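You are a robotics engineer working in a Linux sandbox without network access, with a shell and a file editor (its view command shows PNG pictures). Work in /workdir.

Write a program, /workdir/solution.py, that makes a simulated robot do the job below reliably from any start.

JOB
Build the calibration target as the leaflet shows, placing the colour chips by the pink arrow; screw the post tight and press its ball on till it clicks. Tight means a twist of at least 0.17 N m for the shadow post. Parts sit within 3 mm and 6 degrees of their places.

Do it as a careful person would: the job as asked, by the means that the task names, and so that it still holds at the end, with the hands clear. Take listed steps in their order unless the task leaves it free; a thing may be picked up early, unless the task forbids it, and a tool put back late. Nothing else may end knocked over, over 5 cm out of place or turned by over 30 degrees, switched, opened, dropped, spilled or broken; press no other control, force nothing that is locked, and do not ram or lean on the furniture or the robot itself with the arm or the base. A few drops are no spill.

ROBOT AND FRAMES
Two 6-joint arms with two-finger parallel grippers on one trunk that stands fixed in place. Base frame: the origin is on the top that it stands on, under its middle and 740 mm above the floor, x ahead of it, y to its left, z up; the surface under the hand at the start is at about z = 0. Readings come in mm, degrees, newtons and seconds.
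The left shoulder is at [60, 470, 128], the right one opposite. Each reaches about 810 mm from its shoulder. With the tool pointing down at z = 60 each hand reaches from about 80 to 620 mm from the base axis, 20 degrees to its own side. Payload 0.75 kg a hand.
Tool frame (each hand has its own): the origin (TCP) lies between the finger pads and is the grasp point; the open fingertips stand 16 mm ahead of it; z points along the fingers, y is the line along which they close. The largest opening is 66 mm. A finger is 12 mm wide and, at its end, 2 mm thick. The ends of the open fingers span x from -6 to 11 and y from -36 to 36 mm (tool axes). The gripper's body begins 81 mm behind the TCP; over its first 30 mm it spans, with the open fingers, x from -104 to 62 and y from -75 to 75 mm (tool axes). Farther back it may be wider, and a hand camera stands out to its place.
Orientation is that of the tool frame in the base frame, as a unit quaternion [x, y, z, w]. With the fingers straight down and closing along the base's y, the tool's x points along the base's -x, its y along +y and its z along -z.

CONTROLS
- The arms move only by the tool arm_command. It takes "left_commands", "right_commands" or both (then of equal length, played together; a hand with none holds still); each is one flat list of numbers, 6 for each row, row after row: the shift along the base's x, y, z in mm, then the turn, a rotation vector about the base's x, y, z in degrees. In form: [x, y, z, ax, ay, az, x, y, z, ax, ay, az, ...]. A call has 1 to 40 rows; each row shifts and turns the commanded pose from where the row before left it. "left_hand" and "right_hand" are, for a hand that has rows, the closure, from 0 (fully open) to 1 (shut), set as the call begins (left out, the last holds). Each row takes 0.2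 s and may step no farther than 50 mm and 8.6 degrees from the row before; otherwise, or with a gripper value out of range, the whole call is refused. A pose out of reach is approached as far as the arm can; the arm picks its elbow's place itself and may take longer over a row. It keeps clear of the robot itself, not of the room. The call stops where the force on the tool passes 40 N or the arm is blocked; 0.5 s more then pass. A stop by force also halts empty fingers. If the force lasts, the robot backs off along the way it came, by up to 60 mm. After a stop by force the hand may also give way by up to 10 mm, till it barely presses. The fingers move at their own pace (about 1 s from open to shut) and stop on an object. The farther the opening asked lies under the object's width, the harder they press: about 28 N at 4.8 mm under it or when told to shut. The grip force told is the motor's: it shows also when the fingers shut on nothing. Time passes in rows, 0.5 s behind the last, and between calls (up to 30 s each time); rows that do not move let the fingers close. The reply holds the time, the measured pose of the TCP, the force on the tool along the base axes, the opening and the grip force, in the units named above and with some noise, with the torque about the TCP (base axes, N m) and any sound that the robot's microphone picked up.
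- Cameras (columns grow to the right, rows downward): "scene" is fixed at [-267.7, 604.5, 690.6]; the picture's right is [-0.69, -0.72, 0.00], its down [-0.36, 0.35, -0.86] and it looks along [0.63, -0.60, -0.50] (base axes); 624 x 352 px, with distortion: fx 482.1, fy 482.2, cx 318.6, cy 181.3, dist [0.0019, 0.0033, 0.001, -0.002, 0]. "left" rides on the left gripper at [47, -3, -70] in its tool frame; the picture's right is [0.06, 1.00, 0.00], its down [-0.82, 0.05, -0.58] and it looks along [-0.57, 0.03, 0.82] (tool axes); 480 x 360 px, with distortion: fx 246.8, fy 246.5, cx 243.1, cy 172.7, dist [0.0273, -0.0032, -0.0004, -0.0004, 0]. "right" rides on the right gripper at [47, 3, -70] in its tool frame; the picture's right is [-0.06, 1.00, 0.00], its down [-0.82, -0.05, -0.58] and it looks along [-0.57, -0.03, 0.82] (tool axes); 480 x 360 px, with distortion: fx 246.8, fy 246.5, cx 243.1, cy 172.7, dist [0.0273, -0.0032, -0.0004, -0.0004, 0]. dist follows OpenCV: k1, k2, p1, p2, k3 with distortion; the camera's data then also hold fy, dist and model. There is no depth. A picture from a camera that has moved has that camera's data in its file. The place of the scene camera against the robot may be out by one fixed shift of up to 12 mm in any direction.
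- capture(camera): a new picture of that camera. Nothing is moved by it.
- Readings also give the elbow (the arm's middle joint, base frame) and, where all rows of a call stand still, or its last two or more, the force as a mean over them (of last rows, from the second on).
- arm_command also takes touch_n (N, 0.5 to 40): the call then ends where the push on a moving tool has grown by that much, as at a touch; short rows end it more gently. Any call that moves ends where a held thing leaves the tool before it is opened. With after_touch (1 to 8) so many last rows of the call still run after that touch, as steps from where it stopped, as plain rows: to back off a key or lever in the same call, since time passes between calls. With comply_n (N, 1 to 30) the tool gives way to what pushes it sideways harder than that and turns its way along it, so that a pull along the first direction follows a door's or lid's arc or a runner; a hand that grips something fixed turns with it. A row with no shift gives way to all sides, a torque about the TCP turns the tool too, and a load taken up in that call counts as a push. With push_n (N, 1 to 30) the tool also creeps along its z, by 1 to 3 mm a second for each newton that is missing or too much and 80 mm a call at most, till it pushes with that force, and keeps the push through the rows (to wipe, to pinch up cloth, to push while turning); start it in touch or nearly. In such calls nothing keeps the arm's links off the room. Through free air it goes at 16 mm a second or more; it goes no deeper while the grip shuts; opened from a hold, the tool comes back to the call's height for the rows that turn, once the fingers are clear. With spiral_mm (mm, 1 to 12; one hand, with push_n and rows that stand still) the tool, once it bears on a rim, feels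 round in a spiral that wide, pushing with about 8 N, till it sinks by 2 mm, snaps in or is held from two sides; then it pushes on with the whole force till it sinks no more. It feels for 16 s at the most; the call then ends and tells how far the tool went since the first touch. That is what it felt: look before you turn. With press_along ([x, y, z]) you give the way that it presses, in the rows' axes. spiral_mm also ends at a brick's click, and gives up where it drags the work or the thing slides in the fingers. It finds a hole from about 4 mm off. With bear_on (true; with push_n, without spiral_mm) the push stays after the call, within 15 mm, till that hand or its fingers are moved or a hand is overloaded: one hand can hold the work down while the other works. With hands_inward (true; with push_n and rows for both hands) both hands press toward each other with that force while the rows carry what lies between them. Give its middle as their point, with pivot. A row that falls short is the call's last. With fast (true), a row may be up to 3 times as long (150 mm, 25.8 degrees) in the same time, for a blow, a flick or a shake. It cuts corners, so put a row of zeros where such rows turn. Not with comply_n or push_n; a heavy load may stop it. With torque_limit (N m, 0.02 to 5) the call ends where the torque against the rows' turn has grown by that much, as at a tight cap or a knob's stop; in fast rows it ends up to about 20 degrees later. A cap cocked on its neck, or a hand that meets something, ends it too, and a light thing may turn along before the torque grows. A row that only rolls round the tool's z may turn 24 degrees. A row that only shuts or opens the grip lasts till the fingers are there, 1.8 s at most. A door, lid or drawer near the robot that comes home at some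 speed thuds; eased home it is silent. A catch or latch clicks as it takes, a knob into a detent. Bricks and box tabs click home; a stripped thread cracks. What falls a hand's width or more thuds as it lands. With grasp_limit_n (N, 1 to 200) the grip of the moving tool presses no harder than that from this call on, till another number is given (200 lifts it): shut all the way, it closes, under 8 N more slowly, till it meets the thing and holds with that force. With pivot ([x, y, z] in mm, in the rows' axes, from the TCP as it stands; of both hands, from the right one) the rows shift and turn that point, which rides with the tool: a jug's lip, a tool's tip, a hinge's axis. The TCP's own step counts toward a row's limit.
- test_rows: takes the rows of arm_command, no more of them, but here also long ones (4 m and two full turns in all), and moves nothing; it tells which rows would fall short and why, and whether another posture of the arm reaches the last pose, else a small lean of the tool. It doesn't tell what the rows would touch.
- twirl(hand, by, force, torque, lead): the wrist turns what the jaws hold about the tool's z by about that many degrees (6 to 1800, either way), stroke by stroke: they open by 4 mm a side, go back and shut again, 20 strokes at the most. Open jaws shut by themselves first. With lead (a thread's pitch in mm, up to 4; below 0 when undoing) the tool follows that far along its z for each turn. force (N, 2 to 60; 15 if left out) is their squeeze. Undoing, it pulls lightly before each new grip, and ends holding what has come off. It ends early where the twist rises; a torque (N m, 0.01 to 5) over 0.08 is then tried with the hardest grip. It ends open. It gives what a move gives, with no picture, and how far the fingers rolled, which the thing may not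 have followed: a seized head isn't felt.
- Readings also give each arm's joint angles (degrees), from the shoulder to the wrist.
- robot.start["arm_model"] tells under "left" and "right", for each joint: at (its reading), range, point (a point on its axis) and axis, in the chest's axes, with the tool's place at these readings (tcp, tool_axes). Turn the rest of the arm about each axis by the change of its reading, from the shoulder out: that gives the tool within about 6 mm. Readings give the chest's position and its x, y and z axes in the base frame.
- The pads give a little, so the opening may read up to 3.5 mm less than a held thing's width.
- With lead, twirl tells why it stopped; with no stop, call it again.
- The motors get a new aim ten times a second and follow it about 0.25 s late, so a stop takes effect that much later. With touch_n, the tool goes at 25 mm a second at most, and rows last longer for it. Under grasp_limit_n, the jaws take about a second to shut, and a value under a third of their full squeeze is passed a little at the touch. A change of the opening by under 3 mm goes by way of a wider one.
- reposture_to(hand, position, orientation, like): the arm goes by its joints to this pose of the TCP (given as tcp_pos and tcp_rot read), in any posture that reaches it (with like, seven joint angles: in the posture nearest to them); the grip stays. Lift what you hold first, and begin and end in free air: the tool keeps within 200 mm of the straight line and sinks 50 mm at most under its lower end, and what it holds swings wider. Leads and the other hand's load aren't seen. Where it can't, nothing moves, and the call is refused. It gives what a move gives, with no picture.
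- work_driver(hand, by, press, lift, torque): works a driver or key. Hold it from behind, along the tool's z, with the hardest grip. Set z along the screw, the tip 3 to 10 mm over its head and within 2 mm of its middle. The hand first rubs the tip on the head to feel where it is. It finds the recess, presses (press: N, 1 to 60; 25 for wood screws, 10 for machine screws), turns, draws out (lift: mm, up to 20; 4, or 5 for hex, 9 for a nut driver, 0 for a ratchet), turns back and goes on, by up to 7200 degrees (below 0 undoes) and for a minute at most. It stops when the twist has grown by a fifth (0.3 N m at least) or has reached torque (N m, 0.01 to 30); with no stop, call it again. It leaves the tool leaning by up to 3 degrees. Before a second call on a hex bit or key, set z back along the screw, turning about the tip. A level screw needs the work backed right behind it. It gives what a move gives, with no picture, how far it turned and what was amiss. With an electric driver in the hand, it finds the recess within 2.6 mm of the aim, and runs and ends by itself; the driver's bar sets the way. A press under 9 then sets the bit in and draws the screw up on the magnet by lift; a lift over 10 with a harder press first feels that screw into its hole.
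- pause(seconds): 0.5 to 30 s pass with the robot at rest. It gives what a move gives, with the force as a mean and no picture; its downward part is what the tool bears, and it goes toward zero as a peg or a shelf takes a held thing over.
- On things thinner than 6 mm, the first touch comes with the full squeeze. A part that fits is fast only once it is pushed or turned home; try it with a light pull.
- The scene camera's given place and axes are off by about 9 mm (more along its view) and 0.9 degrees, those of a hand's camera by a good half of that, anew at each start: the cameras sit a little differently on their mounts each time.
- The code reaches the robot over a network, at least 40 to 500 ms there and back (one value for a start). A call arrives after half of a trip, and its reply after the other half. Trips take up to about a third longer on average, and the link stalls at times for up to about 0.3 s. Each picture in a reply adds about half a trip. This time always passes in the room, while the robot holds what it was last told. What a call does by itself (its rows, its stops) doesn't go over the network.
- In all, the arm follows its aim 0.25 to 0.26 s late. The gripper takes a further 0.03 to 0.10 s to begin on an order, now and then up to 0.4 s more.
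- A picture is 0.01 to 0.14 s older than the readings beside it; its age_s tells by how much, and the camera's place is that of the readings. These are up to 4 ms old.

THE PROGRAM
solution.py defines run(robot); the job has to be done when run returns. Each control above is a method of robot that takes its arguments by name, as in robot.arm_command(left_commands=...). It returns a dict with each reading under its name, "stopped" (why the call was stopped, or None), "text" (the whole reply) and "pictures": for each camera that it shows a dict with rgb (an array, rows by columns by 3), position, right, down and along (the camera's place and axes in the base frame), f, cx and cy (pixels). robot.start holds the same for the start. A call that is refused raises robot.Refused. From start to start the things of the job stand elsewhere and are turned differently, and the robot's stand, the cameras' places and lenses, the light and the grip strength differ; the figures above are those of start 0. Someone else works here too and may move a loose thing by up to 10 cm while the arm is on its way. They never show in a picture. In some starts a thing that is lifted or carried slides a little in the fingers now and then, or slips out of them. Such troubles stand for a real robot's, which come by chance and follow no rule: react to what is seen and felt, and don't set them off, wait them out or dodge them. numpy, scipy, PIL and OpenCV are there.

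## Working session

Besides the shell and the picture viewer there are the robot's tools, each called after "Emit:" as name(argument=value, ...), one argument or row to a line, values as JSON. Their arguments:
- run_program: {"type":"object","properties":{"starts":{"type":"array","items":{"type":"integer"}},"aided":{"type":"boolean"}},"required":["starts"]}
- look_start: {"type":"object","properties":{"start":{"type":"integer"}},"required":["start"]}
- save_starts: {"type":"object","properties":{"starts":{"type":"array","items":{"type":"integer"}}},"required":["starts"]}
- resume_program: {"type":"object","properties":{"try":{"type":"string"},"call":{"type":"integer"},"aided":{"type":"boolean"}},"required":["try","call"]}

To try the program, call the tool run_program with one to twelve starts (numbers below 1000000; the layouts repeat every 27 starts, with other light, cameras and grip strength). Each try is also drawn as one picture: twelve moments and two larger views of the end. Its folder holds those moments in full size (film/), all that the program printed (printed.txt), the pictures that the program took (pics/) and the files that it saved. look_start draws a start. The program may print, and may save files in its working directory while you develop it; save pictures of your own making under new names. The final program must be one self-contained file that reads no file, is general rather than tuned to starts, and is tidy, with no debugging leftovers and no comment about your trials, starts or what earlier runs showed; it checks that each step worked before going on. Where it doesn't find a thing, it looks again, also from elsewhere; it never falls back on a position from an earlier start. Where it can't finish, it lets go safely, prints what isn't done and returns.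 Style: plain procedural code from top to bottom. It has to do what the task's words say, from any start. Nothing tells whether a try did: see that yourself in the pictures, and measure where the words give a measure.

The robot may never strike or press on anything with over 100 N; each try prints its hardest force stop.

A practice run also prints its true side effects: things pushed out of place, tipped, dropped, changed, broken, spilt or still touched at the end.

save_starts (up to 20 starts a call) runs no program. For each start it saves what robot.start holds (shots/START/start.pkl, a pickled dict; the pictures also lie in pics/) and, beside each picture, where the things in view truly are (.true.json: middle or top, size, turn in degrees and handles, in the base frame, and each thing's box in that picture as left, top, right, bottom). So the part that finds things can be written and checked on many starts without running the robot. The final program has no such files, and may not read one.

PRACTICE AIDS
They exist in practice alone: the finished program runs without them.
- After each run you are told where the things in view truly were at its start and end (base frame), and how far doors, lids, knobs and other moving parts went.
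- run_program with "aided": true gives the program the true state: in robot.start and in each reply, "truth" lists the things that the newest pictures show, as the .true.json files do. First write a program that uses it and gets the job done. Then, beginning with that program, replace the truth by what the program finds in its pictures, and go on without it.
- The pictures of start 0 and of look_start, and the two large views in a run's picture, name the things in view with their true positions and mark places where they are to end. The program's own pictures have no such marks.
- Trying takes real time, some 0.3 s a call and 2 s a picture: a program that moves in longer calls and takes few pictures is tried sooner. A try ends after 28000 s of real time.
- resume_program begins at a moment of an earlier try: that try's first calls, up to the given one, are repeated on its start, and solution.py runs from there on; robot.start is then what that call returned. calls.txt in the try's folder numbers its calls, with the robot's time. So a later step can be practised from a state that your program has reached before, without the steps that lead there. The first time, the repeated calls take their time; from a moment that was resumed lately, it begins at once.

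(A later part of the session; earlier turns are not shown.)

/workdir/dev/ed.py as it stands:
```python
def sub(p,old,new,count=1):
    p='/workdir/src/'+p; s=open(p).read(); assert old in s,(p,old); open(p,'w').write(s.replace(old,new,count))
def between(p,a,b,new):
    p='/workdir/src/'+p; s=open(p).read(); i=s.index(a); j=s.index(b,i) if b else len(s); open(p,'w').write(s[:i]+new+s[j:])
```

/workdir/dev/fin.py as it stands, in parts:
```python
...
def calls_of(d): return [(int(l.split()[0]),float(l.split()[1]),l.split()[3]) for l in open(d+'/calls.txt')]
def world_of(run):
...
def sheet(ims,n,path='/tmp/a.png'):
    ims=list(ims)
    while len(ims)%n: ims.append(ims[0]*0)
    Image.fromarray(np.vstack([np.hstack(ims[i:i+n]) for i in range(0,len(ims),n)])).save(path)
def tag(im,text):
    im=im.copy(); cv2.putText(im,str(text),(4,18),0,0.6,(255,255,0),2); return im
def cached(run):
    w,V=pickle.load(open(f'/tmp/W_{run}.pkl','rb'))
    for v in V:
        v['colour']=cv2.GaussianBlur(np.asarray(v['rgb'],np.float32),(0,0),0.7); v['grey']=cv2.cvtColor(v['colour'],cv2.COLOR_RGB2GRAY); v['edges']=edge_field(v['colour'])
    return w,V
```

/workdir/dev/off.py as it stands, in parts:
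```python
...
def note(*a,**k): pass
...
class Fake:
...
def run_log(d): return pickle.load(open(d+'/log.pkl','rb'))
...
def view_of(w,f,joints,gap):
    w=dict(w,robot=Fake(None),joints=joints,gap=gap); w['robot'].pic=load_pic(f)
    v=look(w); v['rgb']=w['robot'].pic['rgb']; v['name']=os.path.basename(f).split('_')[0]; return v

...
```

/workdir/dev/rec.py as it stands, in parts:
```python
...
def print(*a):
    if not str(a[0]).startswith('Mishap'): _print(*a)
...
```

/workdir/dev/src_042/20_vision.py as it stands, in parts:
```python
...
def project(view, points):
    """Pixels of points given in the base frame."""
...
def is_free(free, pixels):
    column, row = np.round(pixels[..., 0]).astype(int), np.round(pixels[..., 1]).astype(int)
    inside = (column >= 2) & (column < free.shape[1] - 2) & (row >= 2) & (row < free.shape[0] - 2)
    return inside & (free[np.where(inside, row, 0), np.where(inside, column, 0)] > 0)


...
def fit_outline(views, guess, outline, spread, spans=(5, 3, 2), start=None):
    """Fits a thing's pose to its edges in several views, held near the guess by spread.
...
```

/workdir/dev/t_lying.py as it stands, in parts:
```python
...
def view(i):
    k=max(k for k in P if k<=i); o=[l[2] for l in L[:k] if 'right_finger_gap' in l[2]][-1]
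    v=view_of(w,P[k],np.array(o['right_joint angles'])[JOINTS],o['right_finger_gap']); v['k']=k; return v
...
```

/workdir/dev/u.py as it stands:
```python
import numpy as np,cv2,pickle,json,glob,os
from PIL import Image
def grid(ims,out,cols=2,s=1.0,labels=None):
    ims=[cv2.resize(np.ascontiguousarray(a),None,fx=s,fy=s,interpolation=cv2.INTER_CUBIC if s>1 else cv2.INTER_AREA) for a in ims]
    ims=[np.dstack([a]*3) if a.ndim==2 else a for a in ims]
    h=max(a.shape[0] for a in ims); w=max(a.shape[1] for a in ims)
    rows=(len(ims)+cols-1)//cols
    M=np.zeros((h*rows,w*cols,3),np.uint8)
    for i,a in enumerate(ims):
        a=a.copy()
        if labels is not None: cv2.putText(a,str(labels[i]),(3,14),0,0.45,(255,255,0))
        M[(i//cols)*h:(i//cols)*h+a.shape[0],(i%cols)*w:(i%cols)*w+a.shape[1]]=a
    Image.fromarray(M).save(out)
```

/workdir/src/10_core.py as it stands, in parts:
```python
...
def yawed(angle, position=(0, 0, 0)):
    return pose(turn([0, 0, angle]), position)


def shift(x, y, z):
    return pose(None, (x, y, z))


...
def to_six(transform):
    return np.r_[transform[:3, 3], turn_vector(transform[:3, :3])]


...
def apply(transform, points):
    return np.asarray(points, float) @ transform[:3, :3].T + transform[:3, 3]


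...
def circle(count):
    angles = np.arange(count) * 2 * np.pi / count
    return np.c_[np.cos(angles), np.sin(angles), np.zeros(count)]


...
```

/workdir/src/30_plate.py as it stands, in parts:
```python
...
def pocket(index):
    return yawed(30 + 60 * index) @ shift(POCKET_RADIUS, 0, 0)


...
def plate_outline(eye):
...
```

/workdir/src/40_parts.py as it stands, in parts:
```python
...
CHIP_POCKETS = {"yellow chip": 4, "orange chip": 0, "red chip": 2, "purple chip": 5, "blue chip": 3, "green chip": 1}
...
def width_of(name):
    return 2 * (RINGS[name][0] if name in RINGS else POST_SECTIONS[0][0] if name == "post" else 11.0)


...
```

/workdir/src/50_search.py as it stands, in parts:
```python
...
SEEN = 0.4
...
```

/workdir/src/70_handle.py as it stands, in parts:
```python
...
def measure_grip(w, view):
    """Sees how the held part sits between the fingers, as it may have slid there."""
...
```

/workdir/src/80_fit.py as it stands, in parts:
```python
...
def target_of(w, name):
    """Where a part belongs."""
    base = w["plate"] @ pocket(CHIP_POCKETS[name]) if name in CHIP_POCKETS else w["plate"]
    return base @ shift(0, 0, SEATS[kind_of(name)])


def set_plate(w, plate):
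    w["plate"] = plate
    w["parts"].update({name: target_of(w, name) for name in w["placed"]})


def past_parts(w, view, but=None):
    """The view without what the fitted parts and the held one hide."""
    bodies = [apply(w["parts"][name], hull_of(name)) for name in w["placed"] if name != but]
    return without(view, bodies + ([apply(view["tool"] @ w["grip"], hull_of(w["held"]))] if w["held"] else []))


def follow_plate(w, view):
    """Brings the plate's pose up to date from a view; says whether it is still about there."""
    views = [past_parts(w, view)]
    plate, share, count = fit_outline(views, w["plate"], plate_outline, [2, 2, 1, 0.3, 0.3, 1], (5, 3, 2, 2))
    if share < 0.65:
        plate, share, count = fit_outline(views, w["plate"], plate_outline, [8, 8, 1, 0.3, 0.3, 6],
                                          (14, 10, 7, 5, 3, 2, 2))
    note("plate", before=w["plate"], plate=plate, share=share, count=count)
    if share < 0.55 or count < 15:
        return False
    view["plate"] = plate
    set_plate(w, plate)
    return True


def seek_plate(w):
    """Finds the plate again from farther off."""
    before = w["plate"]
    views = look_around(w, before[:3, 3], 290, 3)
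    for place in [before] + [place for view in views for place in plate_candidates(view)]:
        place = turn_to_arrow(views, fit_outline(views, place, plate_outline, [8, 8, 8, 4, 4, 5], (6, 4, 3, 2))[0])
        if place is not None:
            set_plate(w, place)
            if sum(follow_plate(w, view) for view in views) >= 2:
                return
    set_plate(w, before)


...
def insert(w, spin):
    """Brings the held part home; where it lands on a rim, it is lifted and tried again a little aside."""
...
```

View /tmp/a.png

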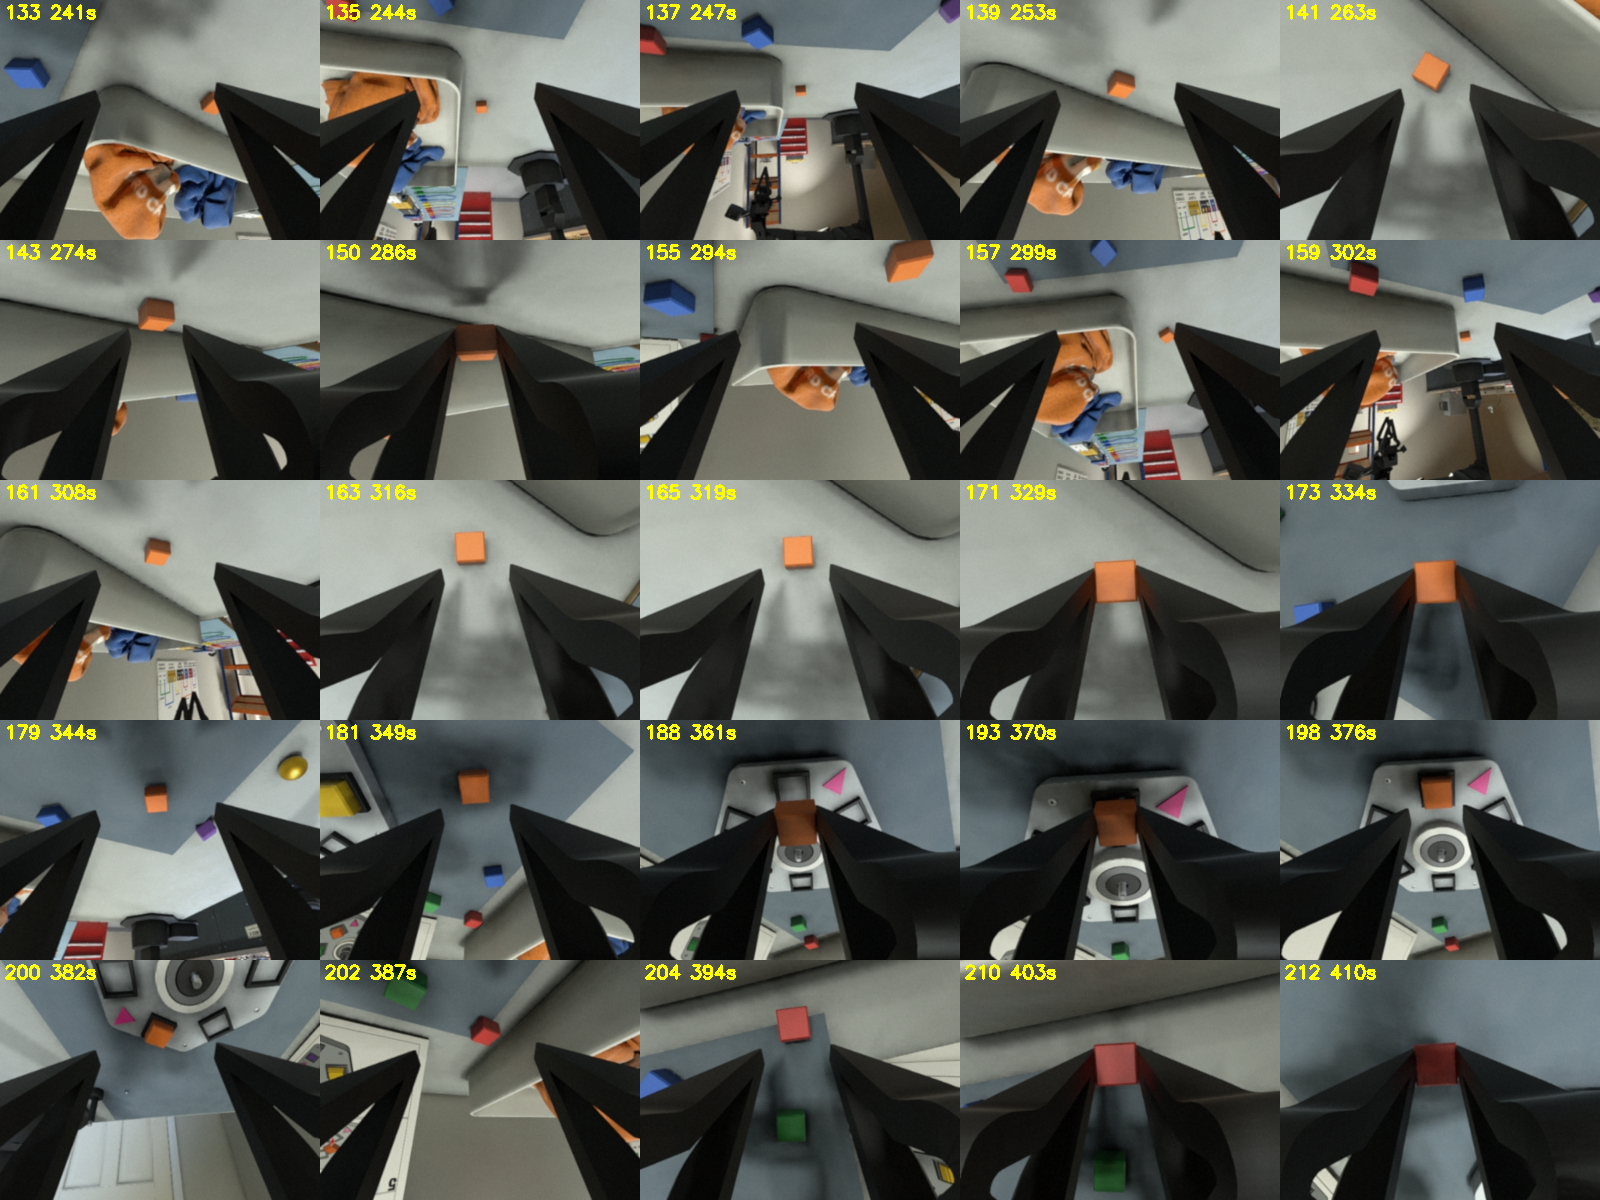

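```bash
cd /workdir; python3 - <<'E'
import glob,os,sys
sys.path.insert(0,'dev')
from fin import *
d='/workdir/runs/047_start149'
fs=sorted(glob.glob(d+'/pics/*_right.png'),key=lambda f:int(os.path.basename(f).split('_')[0]))
caps=[c for c in calls_of(d) if c[2]=='capture']; fs=fs[len(fs)-len(caps):]
sel=list(zip(fs,caps))[16:]
print(len(sel))
sheet([tag(cv2.resize(np.array(Image.open(f).convert('RGB')),(160,120),interpolation=cv2.INTER_AREA),f"{c[0]}") for f,c in sel],11)
E
```

```text
97
```

View /tmp/a.png

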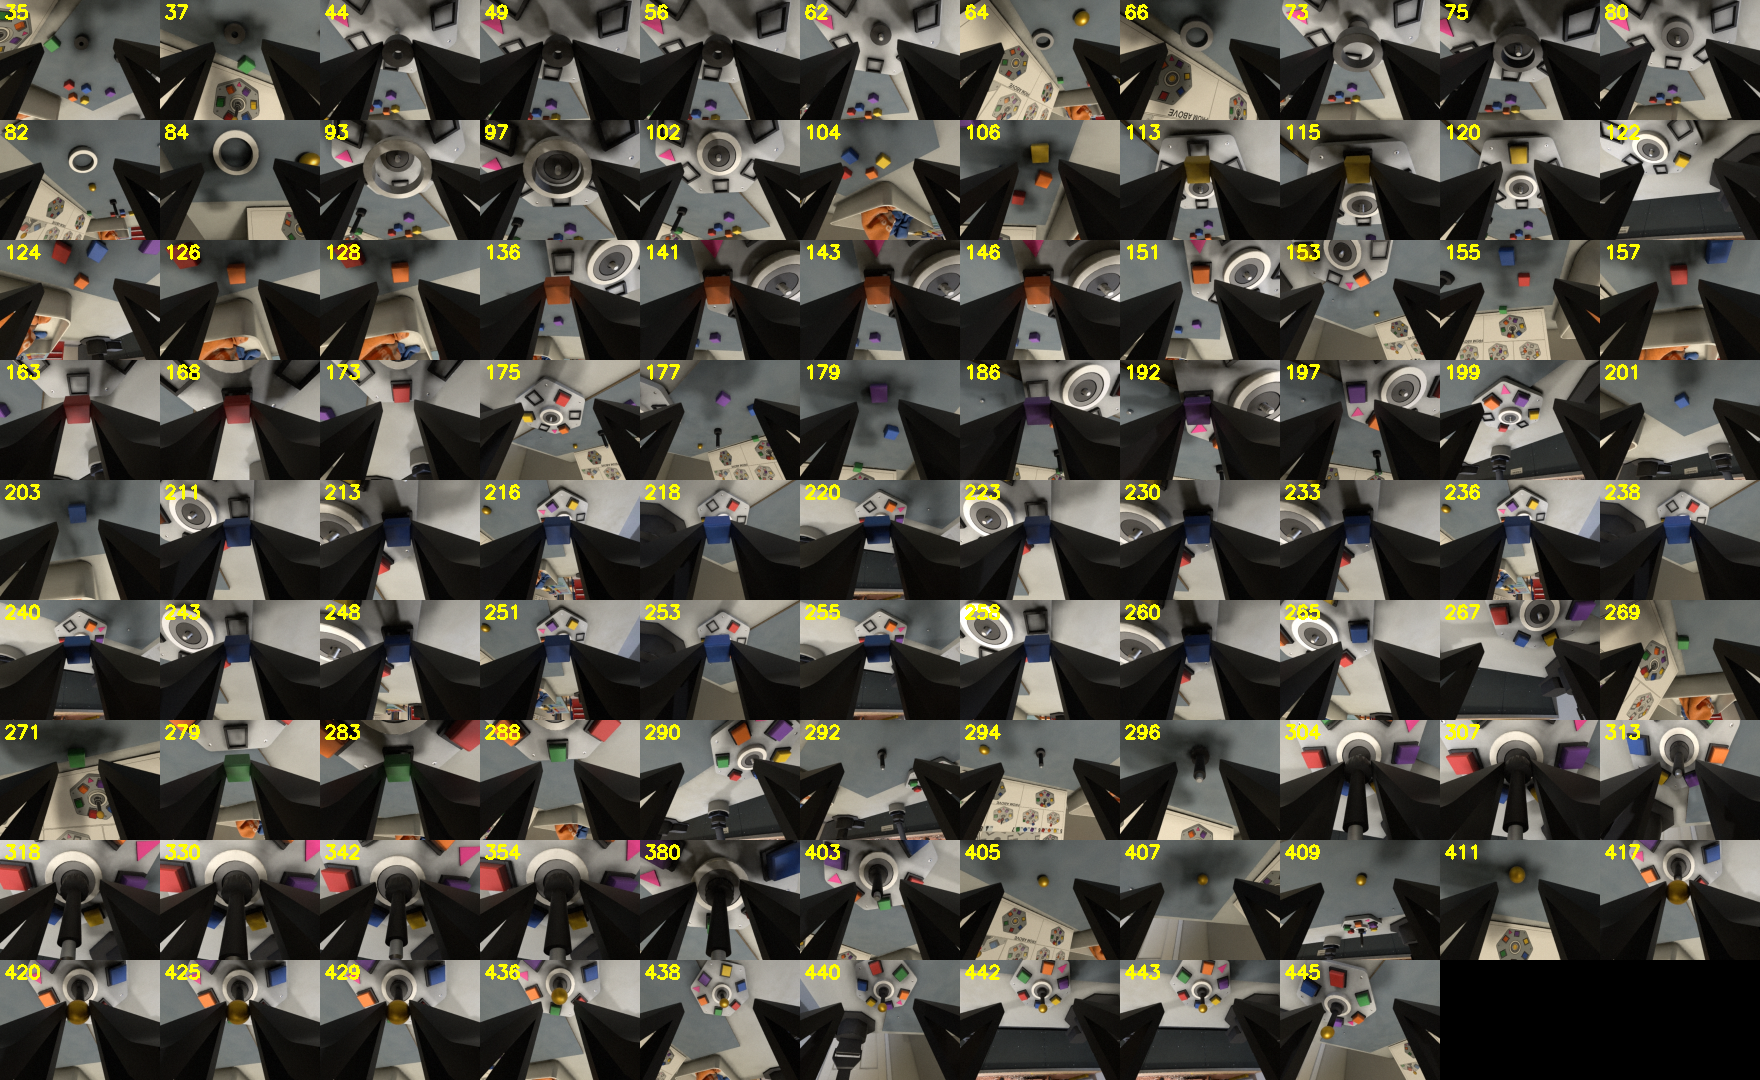

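```bash
cd /workdir; sed -n 1,200p src/20_vision.py | sed -n 95,198p; sed -n 1,110p src/30_plate.py; cat dev/off.py | head -60
```

```text
    for view, image in zip(views, images):
        flat, shown = laid_on(view, np.float32(image), points)
        sight = view["camera"][:3, 3] - points
        trust = shown * (sight[..., 2] / (sight ** 2).sum(-1)) ** 3
        total, weight = total + flat * trust, weight + trust
    return np.float32(total / weight)


# ---------------------------------------------------------------- fitting outlines to pictures
#
# An outline function takes the eye's place in a thing's own frame and gives rows of
# (point, direction along the edge, direction across it, sign). With sign 1 the picture gets
# brighter across the edge; with sign 0 any change of colour counts.

def edge_rows(points, along, across, sign):
    points = np.asarray(points, float)
    return np.c_[points, np.broadcast_to(along, points.shape), np.broadcast_to(across, points.shape),
                 np.full(len(points), float(sign))]


def measure_edges(view, place, outline, span):
    """Seeks each edge point across its edge: points, pixels found, normals and contrasts."""
    rows = outline(apply(inv(place), view["camera"][:3, 3]))
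    pixels = project(view, apply(place, rows[:, :3]))
    free = is_free(view["free"], pixels)
    rows, pixels = rows[free], pixels[free]
    along = unit(project(view, apply(place, rows[:, :3] + 0.1 * rows[:, 3:6])) - pixels)
    across = project(view, apply(place, rows[:, :3] + 0.1 * rows[:, 6:9])) - pixels
    normals = np.c_[-along[:, 1], along[:, 0]]
    normals *= np.where((normals * across).sum(1) < 0, -1, 1)[:, None]
    steps = np.arange(-span - 1.5, span + 1.6, 0.5)
    line = pixels[:, None] + steps[:, None] * normals[:, None]
    profile = sum(sample(view["colour"], line + side * along[:, None]) for side in (-1, 0, 1)) / 3
    change = profile[:, 4:] - profile[:, :-4]
    slope = np.where(rows[:, 9:] > 0, change.mean(2), norm(change, axis=2) / np.sqrt(3))
    steps = steps[2:-2]
    peak = (slope[:, 1:-1] >= slope[:, :-2]) & (slope[:, 1:-1] > slope[:, 2:]) & is_free(view["free"], line[:, 3:-3])
    merit = np.where(peak, slope[:, 1:-1], 0) * np.exp(-(steps[1:-1] / span) ** 2)
    best, index = merit.argmax(1) + 1, np.arange(len(rows))
    before, top, after = (slope[index, best + k] for k in (-1, 0, 1))
    offset = steps[best] + 0.25 * np.clip((before - after) / np.minimum(before - 2 * top + after, -1e-6), -1, 1)
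    contrast = np.where(merit.max(1) > 0, top, 0) / (profile.mean((1, 2)) + 25)
    return rows[:, :3], pixels + offset[:, None] * normals, normals, contrast


def fit_outline(views, guess, outline, spread, spans=(5, 3, 2), start=None):
    """Fits a thing's pose to its edges in several views, held near the guess by spread.

    Spread is the expected error along and about the views' axes. Gives the pose, the share of
    its visible edge points that lie on an edge of the picture, and the number of those points.
    """
    six = np.zeros(6) if start is None else difference(start, guess)
    prior = 1 / np.asarray(spread, float) ** 2
    share, count = 0.0, 0
    for span in spans:
        found = [measure_edges(view, nudged(guess, six), outline, span) for view in views]
        contrast = np.concatenate([edges[3] for edges in found])
        if len(contrast) < 6:
            return guess, 0.0, 0

        def misses(values):
            place = nudged(guess, values)
            return np.concatenate([((project(view, apply(place, points)) - pixels) * normals).sum(1)
                                   for view, (points, pixels, normals, _) in zip(views, found)])

        miss = misses(six)
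        jacobian = np.column_stack([(misses(six + 0.01 * axis) - miss) / 0.01 for axis in np.eye(6)])
        trust, step, left = np.clip((contrast - 0.02) / 0.06, 0, 1), np.zeros(6), miss
        for width in (span, span / 2, span / 3, span / 4):
            weight = trust / (1 + (left / width) ** 2) ** 2 / (0.45 * span) ** 2
            step = -np.linalg.solve(jacobian.T @ (jacobian * weight[:, None]) + np.diag(prior),
                                    jacobian.T @ (weight * miss) + prior * six)
            left = miss + jacobian @ step
        six = six + step
        good = trust * np.exp(-(left / 1.0) ** 2)
        share, count = good.mean(), good.sum()
    return nudged(guess, six), share, count


def match_outline(views, outline, axes, points):
    """How well the outline, turned by axes, lies on edges at each of some points near each other."""
    total, weight = 0.0, 12.0
    for view in views:
        place = pose(axes, points.mean(0))
        rows = outline(apply(inv(place), view["camera"][:3, 3]))
        along = project(view, apply(place, rows[:, :3] + 0.1 * rows[:, 3:6])) - project(view, apply(place, rows[:, :3]))
        pixels = project(view, points[:, None] + rows[:, :3] @ axes.T)
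        free = is_free(view["free"], pixels)
        at = np.where(free[..., None], np.round(pixels), 0).astype(int)
        total -= (free * view["edges"][at[..., 1], at[..., 0]] * (unit(along) @ [1, -1j]) ** 2).real.sum(1)
        weight += free.sum(1)
    return total / weight


def best_views(views, point, count=3):
    """The views that show the surroundings of a point best."""
    rated = []
    for view in views:
        sight = view["camera"][:3, 3] - point
        shown = is_free(view["free"], project(view, point + 18 * circle(6))).mean()
        if shown > 0.4 and sight @ view["camera"][:3, 2] < 0:
            rated.append((shown * sight[2] / (sight @ sight), view))
    rated.sort(key=lambda entry: -entry[0])
    return [view for rating, view in rated[:count] if rating > 0.4 * rated[0][0]]


# ---------------------------------------------------------------- the plate and the calibration
#
# The plate's frame has its origin at the foot of the stud and its x toward the pink arrow.

TABLE_AREA = (40, 560, -590, 200)
BOARD_TOP = 10.0
BOARD_HALF = (150.0, 280.0)
BOARD_PIN = (-97.0, -148.0, 0.0)
PLATE_THICKNESS = 16.0
PLATE_APOTHEM = 79.2
FRAME_HEIGHT = 5.0
STUD_HEIGHT = 24.0
POCKET_RADIUS = 60.0


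def table_grid(cell, z, border=0):
    x0, x1, y0, y1 = TABLE_AREA
    return grid(np.arange(x0 - border, x1 + border, cell), np.arange(y0 - border, y1 + border, cell), [z])[:, :, 0]


def pocket(index):
    return yawed(30 + 60 * index) @ shift(POCKET_RADIUS, 0, 0)


POCKET_SIDES = [pocket(index) @ yawed(90 * side) for index in range(6) for side in range(4)]


def plate_outline(eye):
    rows = []
    for side in POCKET_SIDES:
        out, along, middle = side[:3, 0], side[:3, 1], side[:3, 3]
        for half, facing, length in ((14.6, 1, 11), (11.15, -1, 7)):
            z = 0.0 if ((eye - middle) @ out - half) * facing > 0 else FRAME_HEIGHT
            points = middle + out * half + np.outer(np.linspace(-length, length, 6), along) + [0, 0, z]
            rows.append(edge_rows(points, along, out * facing, 1))
    for side in POCKET_SIDES[::4]:
        out, along = side[:3, 0], side[:3, 1]
        points = out * PLATE_APOTHEM + np.outer([-38, -32, -26, -20, 20, 26, 32, 38], along)
        rows.append(edge_rows(points, along, -out, 1))
    return np.vstack(rows)


def finger_outline(gap):
    rows = []
    for (a, b), outward in ((FINGER_BACK, [1, 1, 0]), (FINGER_FACE, [0, -1, 0])):
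        for side, points in zip((1, -1), on_both_fingers(np.linspace(a, b, 18)[2:-2], gap)):
            rows.append(edge_rows(points, unit(points[1] - points[0]), np.multiply(outward, [1, side, 1]), 1))
    return np.vstack(rows)


def mount_from_fingers(w, views):
    """The camera's pose in the tool frame, from the fingers that stand still in all the views."""
    colour = np.median([view["colour"] for view in views], axis=0).astype(np.float32)
    view = dict(views[0], colour=colour, camera=w["nominal_mount"], free=np.ones(colour.shape[:2], np.uint8))
    rows = finger_outline(views[0]["gap"])
    shifts = np.mgrid[-18:19:1.5, -10:11:1.5, -18:19:1.5].reshape(3, -1).T
    brightness = np.log(colour.mean(2) + 5)
    inner, outer = (sample(brightness, project(view, shifts[:, None] + rows[::2, :3] + side * rows[::2, 6:9]))
                    for side in (-1, 1))
    start = shift(*shifts[np.minimum(outer - inner, 0.8).sum(1).argmax()])
    about_lens = shift(*w["nominal_mount"][:3, 3])
    centred = rows - np.r_[about_lens[:3, 3], np.zeros(7)]
    place, share, _ = fit_outline([view], about_lens, lambda eye: centred, [8, 8, 8, 0.6, 0.6, 0.6],
                                  (6, 4, 3, 2, 2), start @ about_lens)
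    return about_lens @ inv(place) @ w["nominal_mount"] if share > 0.5 else w["nominal_mount"]


def plate_candidates(view):
    """Likely places of the plate in one view, by the pattern of its six dark frames."""
    cell = 2.0
    points = table_grid(cell, BOARD_TOP + PLATE_THICKNESS + 3, 100)
    flat, seen = laid_on(view, np.log(view["grey"] + 8), points)
    dark = np.clip(cv2.GaussianBlur(flat, (0, 0), 4) - cv2.GaussianBlur(flat, (0, 0), 1), -0.3, 0.3) * seen
    options = []
    for angle in range(0, 60, 5):
        pattern = np.zeros((101, 101), np.float32)
        for index in range(6):
            corners = apply(yawed(angle) @ pocket(index), [[13, 13, 0], [-13, 13, 0], [-13, -13, 0], [13, -13, 0]])
            sixteenths = np.round((corners[:, 1::-1] / cell + 50) * 16).astype(np.int32)
            cv2.polylines(pattern, [sixteenths], True, 1, 2, shift=4)
        pattern = cv2.GaussianBlur(pattern, (0, 0), 1) - cv2.GaussianBlur(pattern, (0, 0), 4)
        score = cv2.filter2D(dark.astype(np.float32), -1, pattern)
        at = np.unravel_index(score.argmax(), score.shape)
        options.append((score[at], yawed(angle, [*points[at][:2], BOARD_TOP + PLATE_THICKNESS])))
    return [place for _, place in sorted(options, key=lambda option: -option[0])[:2]]


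def plate_in_view(view, guess=None):
    """The plate's pose as this view sees it (up to its six-fold symmetry) and the fit's support."""
    best = (None, 0.0)
    for start in ([] if guess is None else [guess]) + [None]:
        for place in [start] if start is not None else plate_candidates(view):
            place, share, count = fit_outline([view], place, plate_outline, [15, 15, 20, 5, 5, 5], (6, 4, 3, 2, 2))
            if share > 0.6 and count > max(best[1], 90):
                best = (place, count)
        if best[0] is not None:
            break
    return best


def nearest_sixth(place, reference):
    angle = to_six(inv(place) @ reference)[5]
    return place @ yawed(60 * np.round(angle / 60))


def turn_to_arrow(views, place):
    """The plate's pose with its x toward the pink arrow, or None if no arrow shows."""
    pinkness = np.zeros(6)
import sys,glob,json,pickle,os,re
sys.path.insert(0,'/workdir/dev')
from u import grid as montage
from PIL import Image
for _f in sorted(glob.glob('/workdir/src/[0-8]*.py')): exec(compile(open(_f).read(),_f,'exec'))
np.set_printoptions(precision=2,suppress=True,linewidth=200,legacy='1.25')
def note(*a,**k): pass
def load_pic(f):
    p=json.load(open(f[:-4]+'.json')); p['rgb']=np.array(Image.open(f).convert('RGB')); return p
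class Fake:
    def __init__(s,start): s.start=start; s.pic=None
    def capture(s,camera): return {'pictures':{'right':s.pic}}
def truth_of(s):
    T={}
    for f in glob.glob(f'/workdir/shots/{s%27}/pics/*.true.json'):
        for t in json.load(open(f))['things']: T[t['name']]=t
    return T
def world006(d):
    s=int(d.split('start')[-1]); start=pickle.load(open(f'/workdir/shots/{s}/start.pkl','rb'))
    r=Fake(start); w=new_world(r); views=[]
    for f in sorted(glob.glob(d+'/pics/*_right.png'))[1:]:
        r.pic=load_pic(f)
        tool=reported_camera(r.pic)@inv(w['nominal_mount']); w['joints']=reach(dict(w,offsets=np.zeros(6),level=np.eye(4)),tool[None])[0][0]
        v=look(w); v['rgb']=r.pic['rgb']; v['name']=os.path.basename(f)[:3]; views.append(v)
    w['finger_mount']=w['mount']=mount_from_fingers(w,views[:6])
    find_plate(w,[locate_view(w,v) for v in views[:6]])
    S=[]
    for v in views[6:14]:
        place,_=plate_in_view(locate_view(w,v),w['plate'])
        if place is not None:
            S.append((v['joints'],inv(v['camera'])@nearest_sixth(place,w['plate']))); solve_calibration(w,S)
    views=[locate_view(w,v) for v in views]
    w['plate']=turn_to_arrow(views[6:14],w['plate'])
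    px=[project(v,apply(w['plate'],32*circle(12))) for v in views[6:14]]
    w['white']=np.median(np.vstack([sample(v['colour'],a[is_free(v['free'],a)]) for v,a in zip(views[6:14],px)]),axis=0)
    T=truth_of(s); c=np.array(T['target plate']['centre'],float)
    return w,views,T
def draw(view,place,outline,img=None,s=4,half=40,centre=None):
    rows=outline(apply(inv(place),view['camera'][:3,3])); px=project(view,apply(place,rows[:,:3]))
    c=np.round(project(view,place[:3,3] if centre is None else centre)).astype(int)
    im=np.pad(view['rgb'] if img is None else img,((200,200),(200,200),(0,0)))
    c=np.clip(c,-100,[560,440])
    crop=cv2.resize(im[c[1]-half+200:c[1]+half+200,c[0]-half+200:c[0]+half+200],None,fx=s,fy=s,interpolation=cv2.INTER_CUBIC)
    for p,ok in zip(px,is_free(view['free'],px)):
        q=((p-c+half+0.5)*s-0.5); cv2.circle(crop,(int(round(q[0])),int(round(q[1]))),1,(255,0,0) if ok else (0,0,255),-1)
    return crop

TN={'black ring':'black target ring','grey ring':'grey target ring','white ring':'white target ring','post':'shadow post','ball':'post ball',**{n:n.replace(' chip',' colour chip') for n in CHIP_POCKETS}}

def run_log(d): return pickle.load(open(d+'/log.pkl','rb'))
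def run_pics(d):
    """picture file of each capture in the log, by log index"""
    L,N=run_log(d); fs=sorted(glob.glob(d+'/pics/*_right.png'),key=lambda f:int(os.path.basename(f).split('_')[0]))
    idx=[i for i,l in enumerate(L) if l[0]=='capture']
    return dict(zip(idx,fs[len(fs)-len(idx):]))
def view_of(w,f,joints,gap):
    w=dict(w,robot=Fake(None),joints=joints,gap=gap); w['robot'].pic=load_pic(f)
    v=look(w); v['rgb']=w['robot'].pic['rgb']; v['name']=os.path.basename(f).split('_')[0]; return v

def sight_lines(view, pixels):
```

```bash
cd /workdir; cat > /tmp/p149.py <<'E'
import sys; sys.path.insert(0,'/workdir/dev')
from fin import *
w,V=world_of('047_start149')
pickle.dump((w|{'robot':None},[{k:x for k,x in v.items() if k not in('colour','grey','edges')} for v in V]),open('/tmp/W_047_start149.pkl','wb'))
w['placed']=['black ring','grey ring','white ring','yellow chip','orange chip','red chip','purple chip']; set_plate(w,w['plate'])
by={v['call']:v for v in V}; ims=[]
for hi,los in ((211,[213]),(223,[230,233]),(243,[248]),(258,[260])):
    for c in [hi]+los:
        v=by[c]; w['held']='blue chip'
        if c==hi:
            w['plate']=fit_outline([past_parts(dict(w,held=None),v)],w['plate'],plate_outline,[8,8,5,1,1,6],(14,10,7,5,3,2,2))[0]; set_plate(w,w['plate'])
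        w['grip']=inv(v['tool'])@target_of(w,'blue chip')@shift(0,0,38 if c==hi else 7)
        w['gap']=v['gap']; measure_grip(w,v)
        vs=[past_parts(w,v)]
        p,s,n=fit_outline(vs,w['plate'],plate_outline,[2,2,1,.3,.3,1],(5,3,2,2))
        p2,s2,n2=fit_outline(vs,w['plate'],plate_outline,[8,8,1,.3,.3,6],(14,10,7,5,3,2,2))
        print(c,round(s,2),round(n,1),to_six(inv(w['plate'])@p),'|',round(s2,2),round(n2,1),to_six(inv(w['plate'])@p2))
        if c in(211,213,248,260):
            im=cv2.resize(v['rgb'],None,fx=1.5,fy=1.5)
            rows=plate_outline(apply(inv(p),v['camera'][:3,3])); px=project(v,apply(p,rows[:,:3]))
            for q,ok in zip(px,is_free(vs[0]['free'],px)):
                if ok: cv2.circle(im,(int(q[0]*1.5),int(q[1]*1.5)),2,(255,0,0),-1)
            ims.append(tag(im[:400],c))
sheet(ims,2)
E
python3 /tmp/p149.py
python3 - <<'E'
import sys; sys.path.insert(0,'/workdir/dev')
from off import *
R=[]
for d in sorted(glob.glob('/workdir/runs/0[34]*_start*')):
    if not os.path.exists(d+'/log.pkl'): continue
    L,N=run_log(d)
    for i,k,n in N:
        if k=='plate': R.append((n['share'],n['count'],os.path.basename(d),i))
a=np.array([r[:2] for r in R]); print(len(a),np.percentile(a,[0.2,1,5,25,50],axis=0).T)
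print([(round(r[0],2),round(r[1]),r[2],r[3]) for r in R if r[0]<0.58 or r[1]<18])
E
```

```text
211 0.6 46.0 [-0.01  0.01  0.01  0.01  0.02  0.03] | 0.6 46.0 [-0.01  0.01  0.02  0.01  0.02  0.03]
213 0.36 19.3 [ 0.06 -0.66 -0.27 -0.02 -0.02 -0.21] | 0.37 18.7 [ 0.28 -0.92 -0.17  0.01 -0.04 -0.24]
223 0.58 31.1 [-0.04 -0.    0.04 -0.01 -0.    0.03] | 0.58 31.1 [-0.04 -0.    0.04 -0.01  0.    0.03]
230 0.44 20.4 [-0.04 -0.03 -0.35 -0.02 -0.05 -0.04] | 0.44 20.5 [ 0.01 -0.08 -0.27 -0.06 -0.05 -0.03]
233 0.42 21.4 [ 0.45 -0.21 -0.36 -0.05 -0.05 -0.16] | 0.41 20.6 [ 0.51 -0.3  -0.38 -0.07 -0.07 -0.25]
243 0.51 24.8 [-0.2   0.17  0.12  0.01 -0.01  0.25] | 0.53 25.8 [-0.48  0.58  0.22  0.04  0.02  0.72]
248 0.29 13.9 [ 0.23 -0.02 -0.07  0.06  0.03  0.66] | 0.33 14.1 [-1.98  2.39  0.4   0.24  0.22  3.63]
258 0.65 41.6 [ 0.01 -0.    0.07 -0.03  0.05  0.03] | 0.65 41.6 [ 0.    0.    0.07 -0.03  0.05  0.03]
260 0.49 23.9 [ 0.38  0.33  0.25  0.12  0.06 -0.12] | 0.49 23.9 [ 0.39  0.33  0.24  0.12  0.06 -0.13]
1921 [[ 0.56  0.63  0.69  0.77  0.82]
 [17.37 21.85 27.49 46.89 63.67]]
[(0.07, 4, '030_start35', 357), (0.58, 36, '030_start41', 248), (0.53, 16, '030_start48', 235), (0.56, 17, '030_start48', 248), (0.18, 19, '039_start77', 12), (1.0, 8, '039_start77', 19), (0.58, 18, '046_start129', 444), (0.56, 17, '046_start129', 448), (0.8, 18, '046_start130', 300)]
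```

View /tmp/a.png

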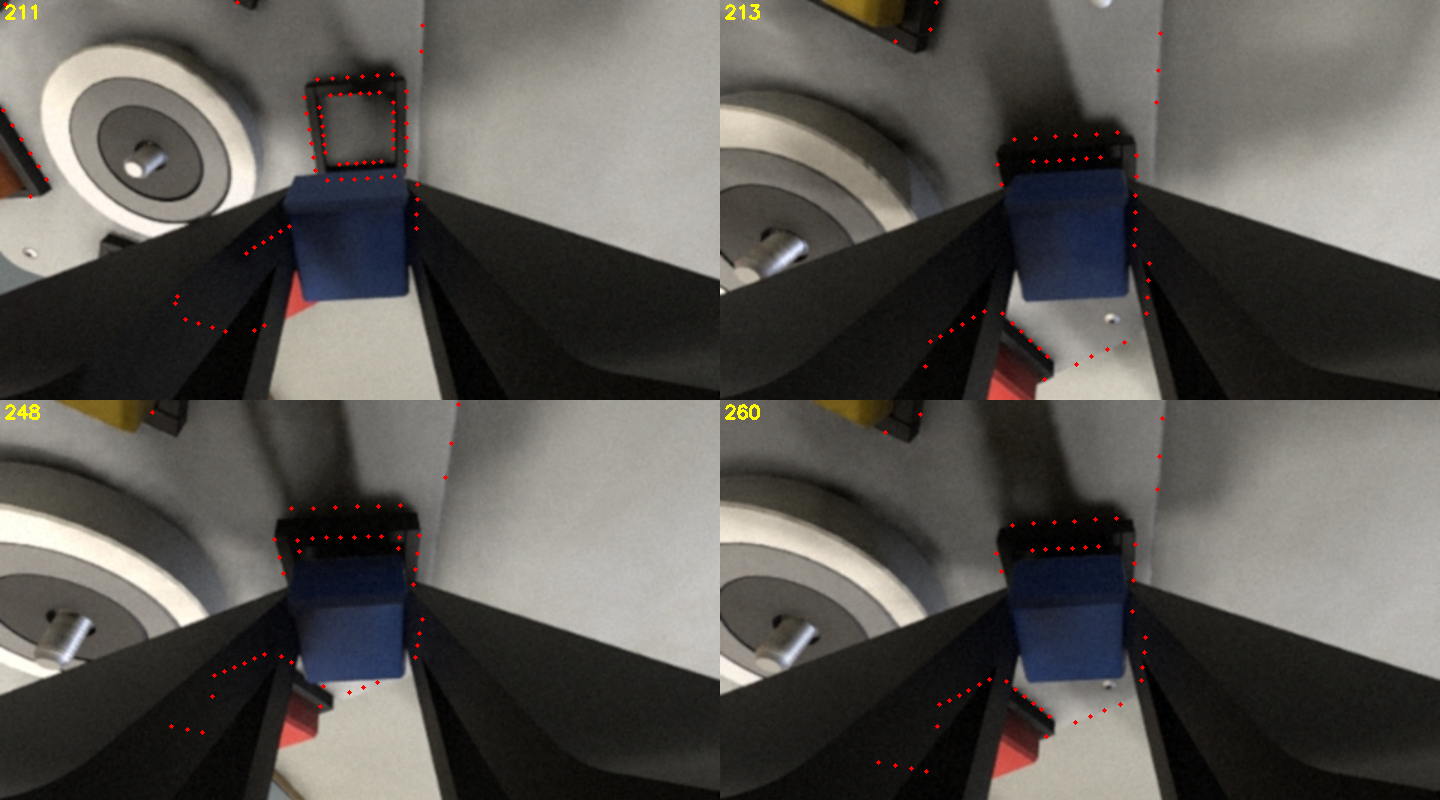

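```bash
cd /workdir; python3 - <<'E'
import sys; sys.path.insert(0,'dev')
from ed import *
between('80_fit.py','def follow_plate(','def seek_plate(','''def follow_plate(w, view, least=SEEN):
    """Brings the plate's pose up to date from a view; says whether it is still about there."""
    views = [past_parts(w, view)]
    plate, share, count = fit_outline(views, w["plate"], plate_outline, [2, 2, 1, 0.3, 0.3, 1], (5, 3, 2, 2))
    if share < 0.65:
        moved = fit_outline(views, w["plate"], plate_outline, [8, 8, 1, 0.3, 0.3, 6], (14, 10, 7, 5, 3, 2, 2))
        if moved[1] > max(share, 0.55) and moved[2] > 15:
            plate, share, count = moved
    note("plate", before=w["plate"], plate=plate, share=share, count=count)
    if share < least or count < 9:
        return False
    view["plate"] = plate
    set_plate(w, plate)
    return True


''')
sub('80_fit.py','sum(follow_plate(w, view) for view in views) >= 2','sum(follow_plate(w, view, 0.55) for view in views) >= 2')
E
sed -n 1,62p src/20_vision.py
cat > /tmp/p149.py <<'E'
import sys; sys.path.insert(0,'/workdir/dev')
from fin import *
w,V=cached('047_start149'); w['robot']=Fake(None)
d='/workdir/runs/047_start149'
fs=sorted(glob.glob(d+'/pics/*_right.png'),key=lambda f:int(os.path.basename(f).split('_')[0])); fs=fs[len(fs)-len(V):]
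w['placed']=['black ring','grey ring','white ring','yellow chip','orange chip','red chip','purple chip']; set_plate(w,w['plate'])
by={v['call']:view_of(w,f,v['joints'],width_of('blue chip')-1) for v,f in zip(V,fs) if 210<v['call']<262}
rng=np.random.default_rng(0)
for hi,los in ((211,[213]),(223,[230,233]),(243,[248]),(258,[260])):
    for c in [hi]+los:
        v=by[c]; w['held']='blue chip'
        if c==hi:
            w['plate']=fit_outline([past_parts(dict(w,held=None),v)],w['plate'],plate_outline,[8,8,5,1,1,6],(14,10,7,5,3,2,2))[0]; set_plate(w,w['plate'])
        w['grip']=inv(v['tool'])@target_of(w,'blue chip')@shift(0,0,38 if c==hi else 7)
        measure_grip(w,v)
        vs=[past_parts(w,v)]
        p,s,n=fit_outline(vs,w['plate'],plate_outline,[2,2,1,.3,.3,1],(5,3,2,2))
        P=w['plate']; out=[]
        for size in (3,6,12,30,70):
            ok=bad=0
            for t in range(16):
                a=rng.uniform(0,6.28); set_plate(w,p@yawed(rng.normal()*size/4,[size*np.cos(a),size*np.sin(a),0]))
                if follow_plate(w,dict(v)):
                    e=norm((target_of(w,'blue chip')-p@pocket(CHIP_POCKETS['blue chip']))[:2,3]); ok+=e<1.5; bad+=e>=1.5
            out.append((size,int(ok),int(bad)))
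        set_plate(w,P)
        print(c,round(s,2),round(n,1),to_six(inv(w['plate'])@p),follow_plate(w,v),out)
E
python3 /tmp/p149.py
```

```text
# ---------------------------------------------------------------- camera

FINGER_BACK = np.array([[8.45, 1.72, 16], [15.76, 17.22, -20]])
FINGER_FACE = np.array([[-1.12, -0.22, 16], [-21.4, 5.5, -40]])
FINGER_BLADE = np.array([[8.45, -0.3, 16], [8.45, 1.72, 16], [-1.12, -0.3, 16], [19.8, 25.8, -40], [19.8, 5.5, -40],
                         [-21.4, 5.5, -40], [-21.4, 25.8, -40], [-32, 8.5, -70], [-32, 38, -70], [22, 38, -55]])
FINGER_ROOT = np.array([[25, 13, -37], [25, 60, -37], [25, 60, -55], [25, 8, -55], [5, 8, -55], [5, 60, -55]])


def reported_camera(picture):
    axes = np.column_stack([picture["right"], picture["down"], picture["along"]])
    return pose(Rotation.from_matrix(axes).as_matrix(), picture["position"])


def project(view, points):
    """Pixels of points given in the base frame."""
    local = apply(inv(view["camera"]), points)
    depth = np.maximum(local[..., 2], 1.0)
    x, y = np.clip(local[..., 0] / depth, -2, 2), np.clip(local[..., 1] / depth, -2, 2)
    k1, k2, p1, p2, k3 = view["dist"]
    r = x * x + y * y
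    gain = 1 + r * (k1 + r * (k2 + r * k3))
    return np.stack([view["cx"] + view["f"] * (x * gain + 2 * p1 * x * y + p2 * (r + 2 * x * x)),
                     view["cy"] + view["fy"] * (y * gain + p1 * (r + 2 * y * y) + 2 * p2 * x * y)], -1)


def sample(image, pixels):
    flat = np.reshape(pixels, (-1, 2)).T[::-1]
    if image.ndim == 2:
        return map_coordinates(image, flat, order=1, mode="nearest").reshape(pixels.shape[:-1])
    return np.stack([sample(image[..., c], pixels) for c in range(image.shape[2])], -1)


def is_free(free, pixels):
    column, row = np.round(pixels[..., 0]).astype(int), np.round(pixels[..., 1]).astype(int)
    inside = (column >= 2) & (column < free.shape[1] - 2) & (row >= 2) & (row < free.shape[0] - 2)
    return inside & (free[np.where(inside, row, 0), np.where(inside, column, 0)] > 0)


def without(view, bodies, margin=2):
    """The view with the outlines of some convex bodies marked as hidden."""
    free = view["free"].copy()
    for points in bodies:
        hull = cv2.convexHull(np.round(project(view, points)).astype(np.int32))
        cv2.fillConvexPoly(free, hull, 0)
        cv2.polylines(free, [hull], True, 0, 2 * margin + 1)
    return dict(view, free=free)


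def on_both_fingers(points, gap):
    return [(points + [0, gap / 2, 0]) * [1, side, 1] for side in (1, -1)]


def locate_view(w, view):
    """Gives a view its camera pose and finger mask under the present calibration."""
    view["tool"] = true_tool(w, view["joints"])
    view["camera"] = view["tool"] @ w["mount"]
    view["free"] = np.ones(view["grey"].shape, np.uint8)
    fingers = on_both_fingers(FINGER_BLADE, view["gap"]) + on_both_fingers(FINGER_ROOT, view["gap"])
    view["free"] = without(view, [apply(view["tool"], points) for points in fingers])["free"]
211 0.76 46.2 [-0.01  0.01  0.02  0.01  0.01  0.02] True [(3, 16, 0), (6, 16, 0), (12, 0, 0), (30, 0, 0), (70, 0, 0)]
213 0.51 15.9 [-0.14 -0.31 -0.11 -0.06 -0.04 -0.02] True [(3, 3, 7), (6, 0, 0), (12, 0, 0), (30, 0, 0), (70, 0, 0)]
223 0.78 30.5 [-0.    0.    0.01 -0.02  0.    0.02] True [(3, 16, 0), (6, 13, 0), (12, 0, 0), (30, 0, 0), (70, 0, 0)]
230 0.62 16.2 [ 0.1  -0.12 -0.26 -0.05 -0.03 -0.09] True [(3, 4, 1), (6, 1, 0), (12, 0, 0), (30, 0, 0), (70, 0, 0)]
233 0.58 17.3 [ 0.19  0.17 -0.05 -0.02 -0.01  0.07] True [(3, 11, 4), (6, 0, 0), (12, 0, 0), (30, 0, 0), (70, 0, 0)]
243 0.67 33.6 [-0.02  0.01  0.02 -0.03 -0.02 -0.03] True [(3, 16, 0), (6, 9, 4), (12, 0, 0), (30, 0, 0), (70, 0, 0)]
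248 0.61 17.8 [ 0.08  0.31 -0.27  0.   -0.02 -0.23] True [(3, 0, 8), (6, 0, 1), (12, 0, 0), (30, 0, 0), (70, 0, 0)]
258 0.76 54.9 [ 0.01 -0.    0.05 -0.02  0.06  0.01] True [(3, 16, 0), (6, 10, 6), (12, 0, 2), (30, 0, 0), (70, 0, 0)]
260 0.62 18.5 [ 0.57  0.28 -0.1   0.06  0.   -0.38] True [(3, 14, 0), (6, 0, 1), (12, 0, 0), (30, 0, 0), (70, 0, 0)]
```

```bash
cd /workdir; python3 - <<'E'
import sys; sys.path.insert(0,'dev')
from ed import *
sub('80_fit.py','''def follow_plate(w, view, least=SEEN):
    """Brings the plate's pose up to date from a view; says whether it is still about there."""
''','''def follow_plate(w, view):
    """Brings the plate's pose up to date from a view; says whether it is still about there.

    The less of the plate shows, the smaller the share of its edges that has to be found.
    """
''')
sub('80_fit.py','if share < least or count < 9:','if count < 9 or share < 0.55 * count / (count + 4):')
sub('80_fit.py','follow_plate(w, view, 0.55)','follow_plate(w, view)')
E
python3 /tmp/p149.py; python3 dev/final.py; cp solution.py dev/solution_048.py
```

```text
211 0.76 46.2 [-0.01  0.01  0.02  0.01  0.01  0.02] True [(3, 16, 0), (6, 16, 0), (12, 0, 0), (30, 0, 0), (70, 0, 0)]
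213 0.51 15.9 [-0.14 -0.31 -0.11 -0.06 -0.04 -0.02] True [(3, 3, 7), (6, 0, 0), (12, 0, 0), (30, 0, 0), (70, 0, 0)]
223 0.78 30.5 [-0.    0.    0.01 -0.02  0.    0.02] True [(3, 16, 0), (6, 13, 0), (12, 0, 0), (30, 0, 0), (70, 0, 0)]
230 0.62 16.2 [ 0.1  -0.12 -0.26 -0.05 -0.03 -0.09] True [(3, 4, 2), (6, 1, 0), (12, 0, 0), (30, 0, 0), (70, 0, 0)]
233 0.58 17.3 [ 0.19  0.17 -0.05 -0.02 -0.01  0.07] True [(3, 11, 2), (6, 0, 0), (12, 0, 0), (30, 0, 0), (70, 0, 0)]
243 0.67 33.6 [-0.02  0.01  0.02 -0.03 -0.02 -0.03] True [(3, 16, 0), (6, 9, 3), (12, 0, 0), (30, 0, 0), (70, 0, 0)]
248 0.61 17.8 [ 0.08  0.31 -0.27  0.   -0.02 -0.23] True [(3, 0, 8), (6, 0, 0), (12, 0, 0), (30, 0, 0), (70, 0, 0)]
258 0.76 54.9 [ 0.01 -0.    0.05 -0.02  0.06  0.01] True [(3, 16, 0), (6, 10, 5), (12, 0, 2), (30, 0, 0), (70, 0, 0)]
260 0.62 18.5 [ 0.57  0.28 -0.1   0.06  0.   -0.38] True [(3, 14, 0), (6, 0, 1), (12, 0, 0), (30, 0, 0), (70, 0, 0)]
undefined set()
1854 lines
```

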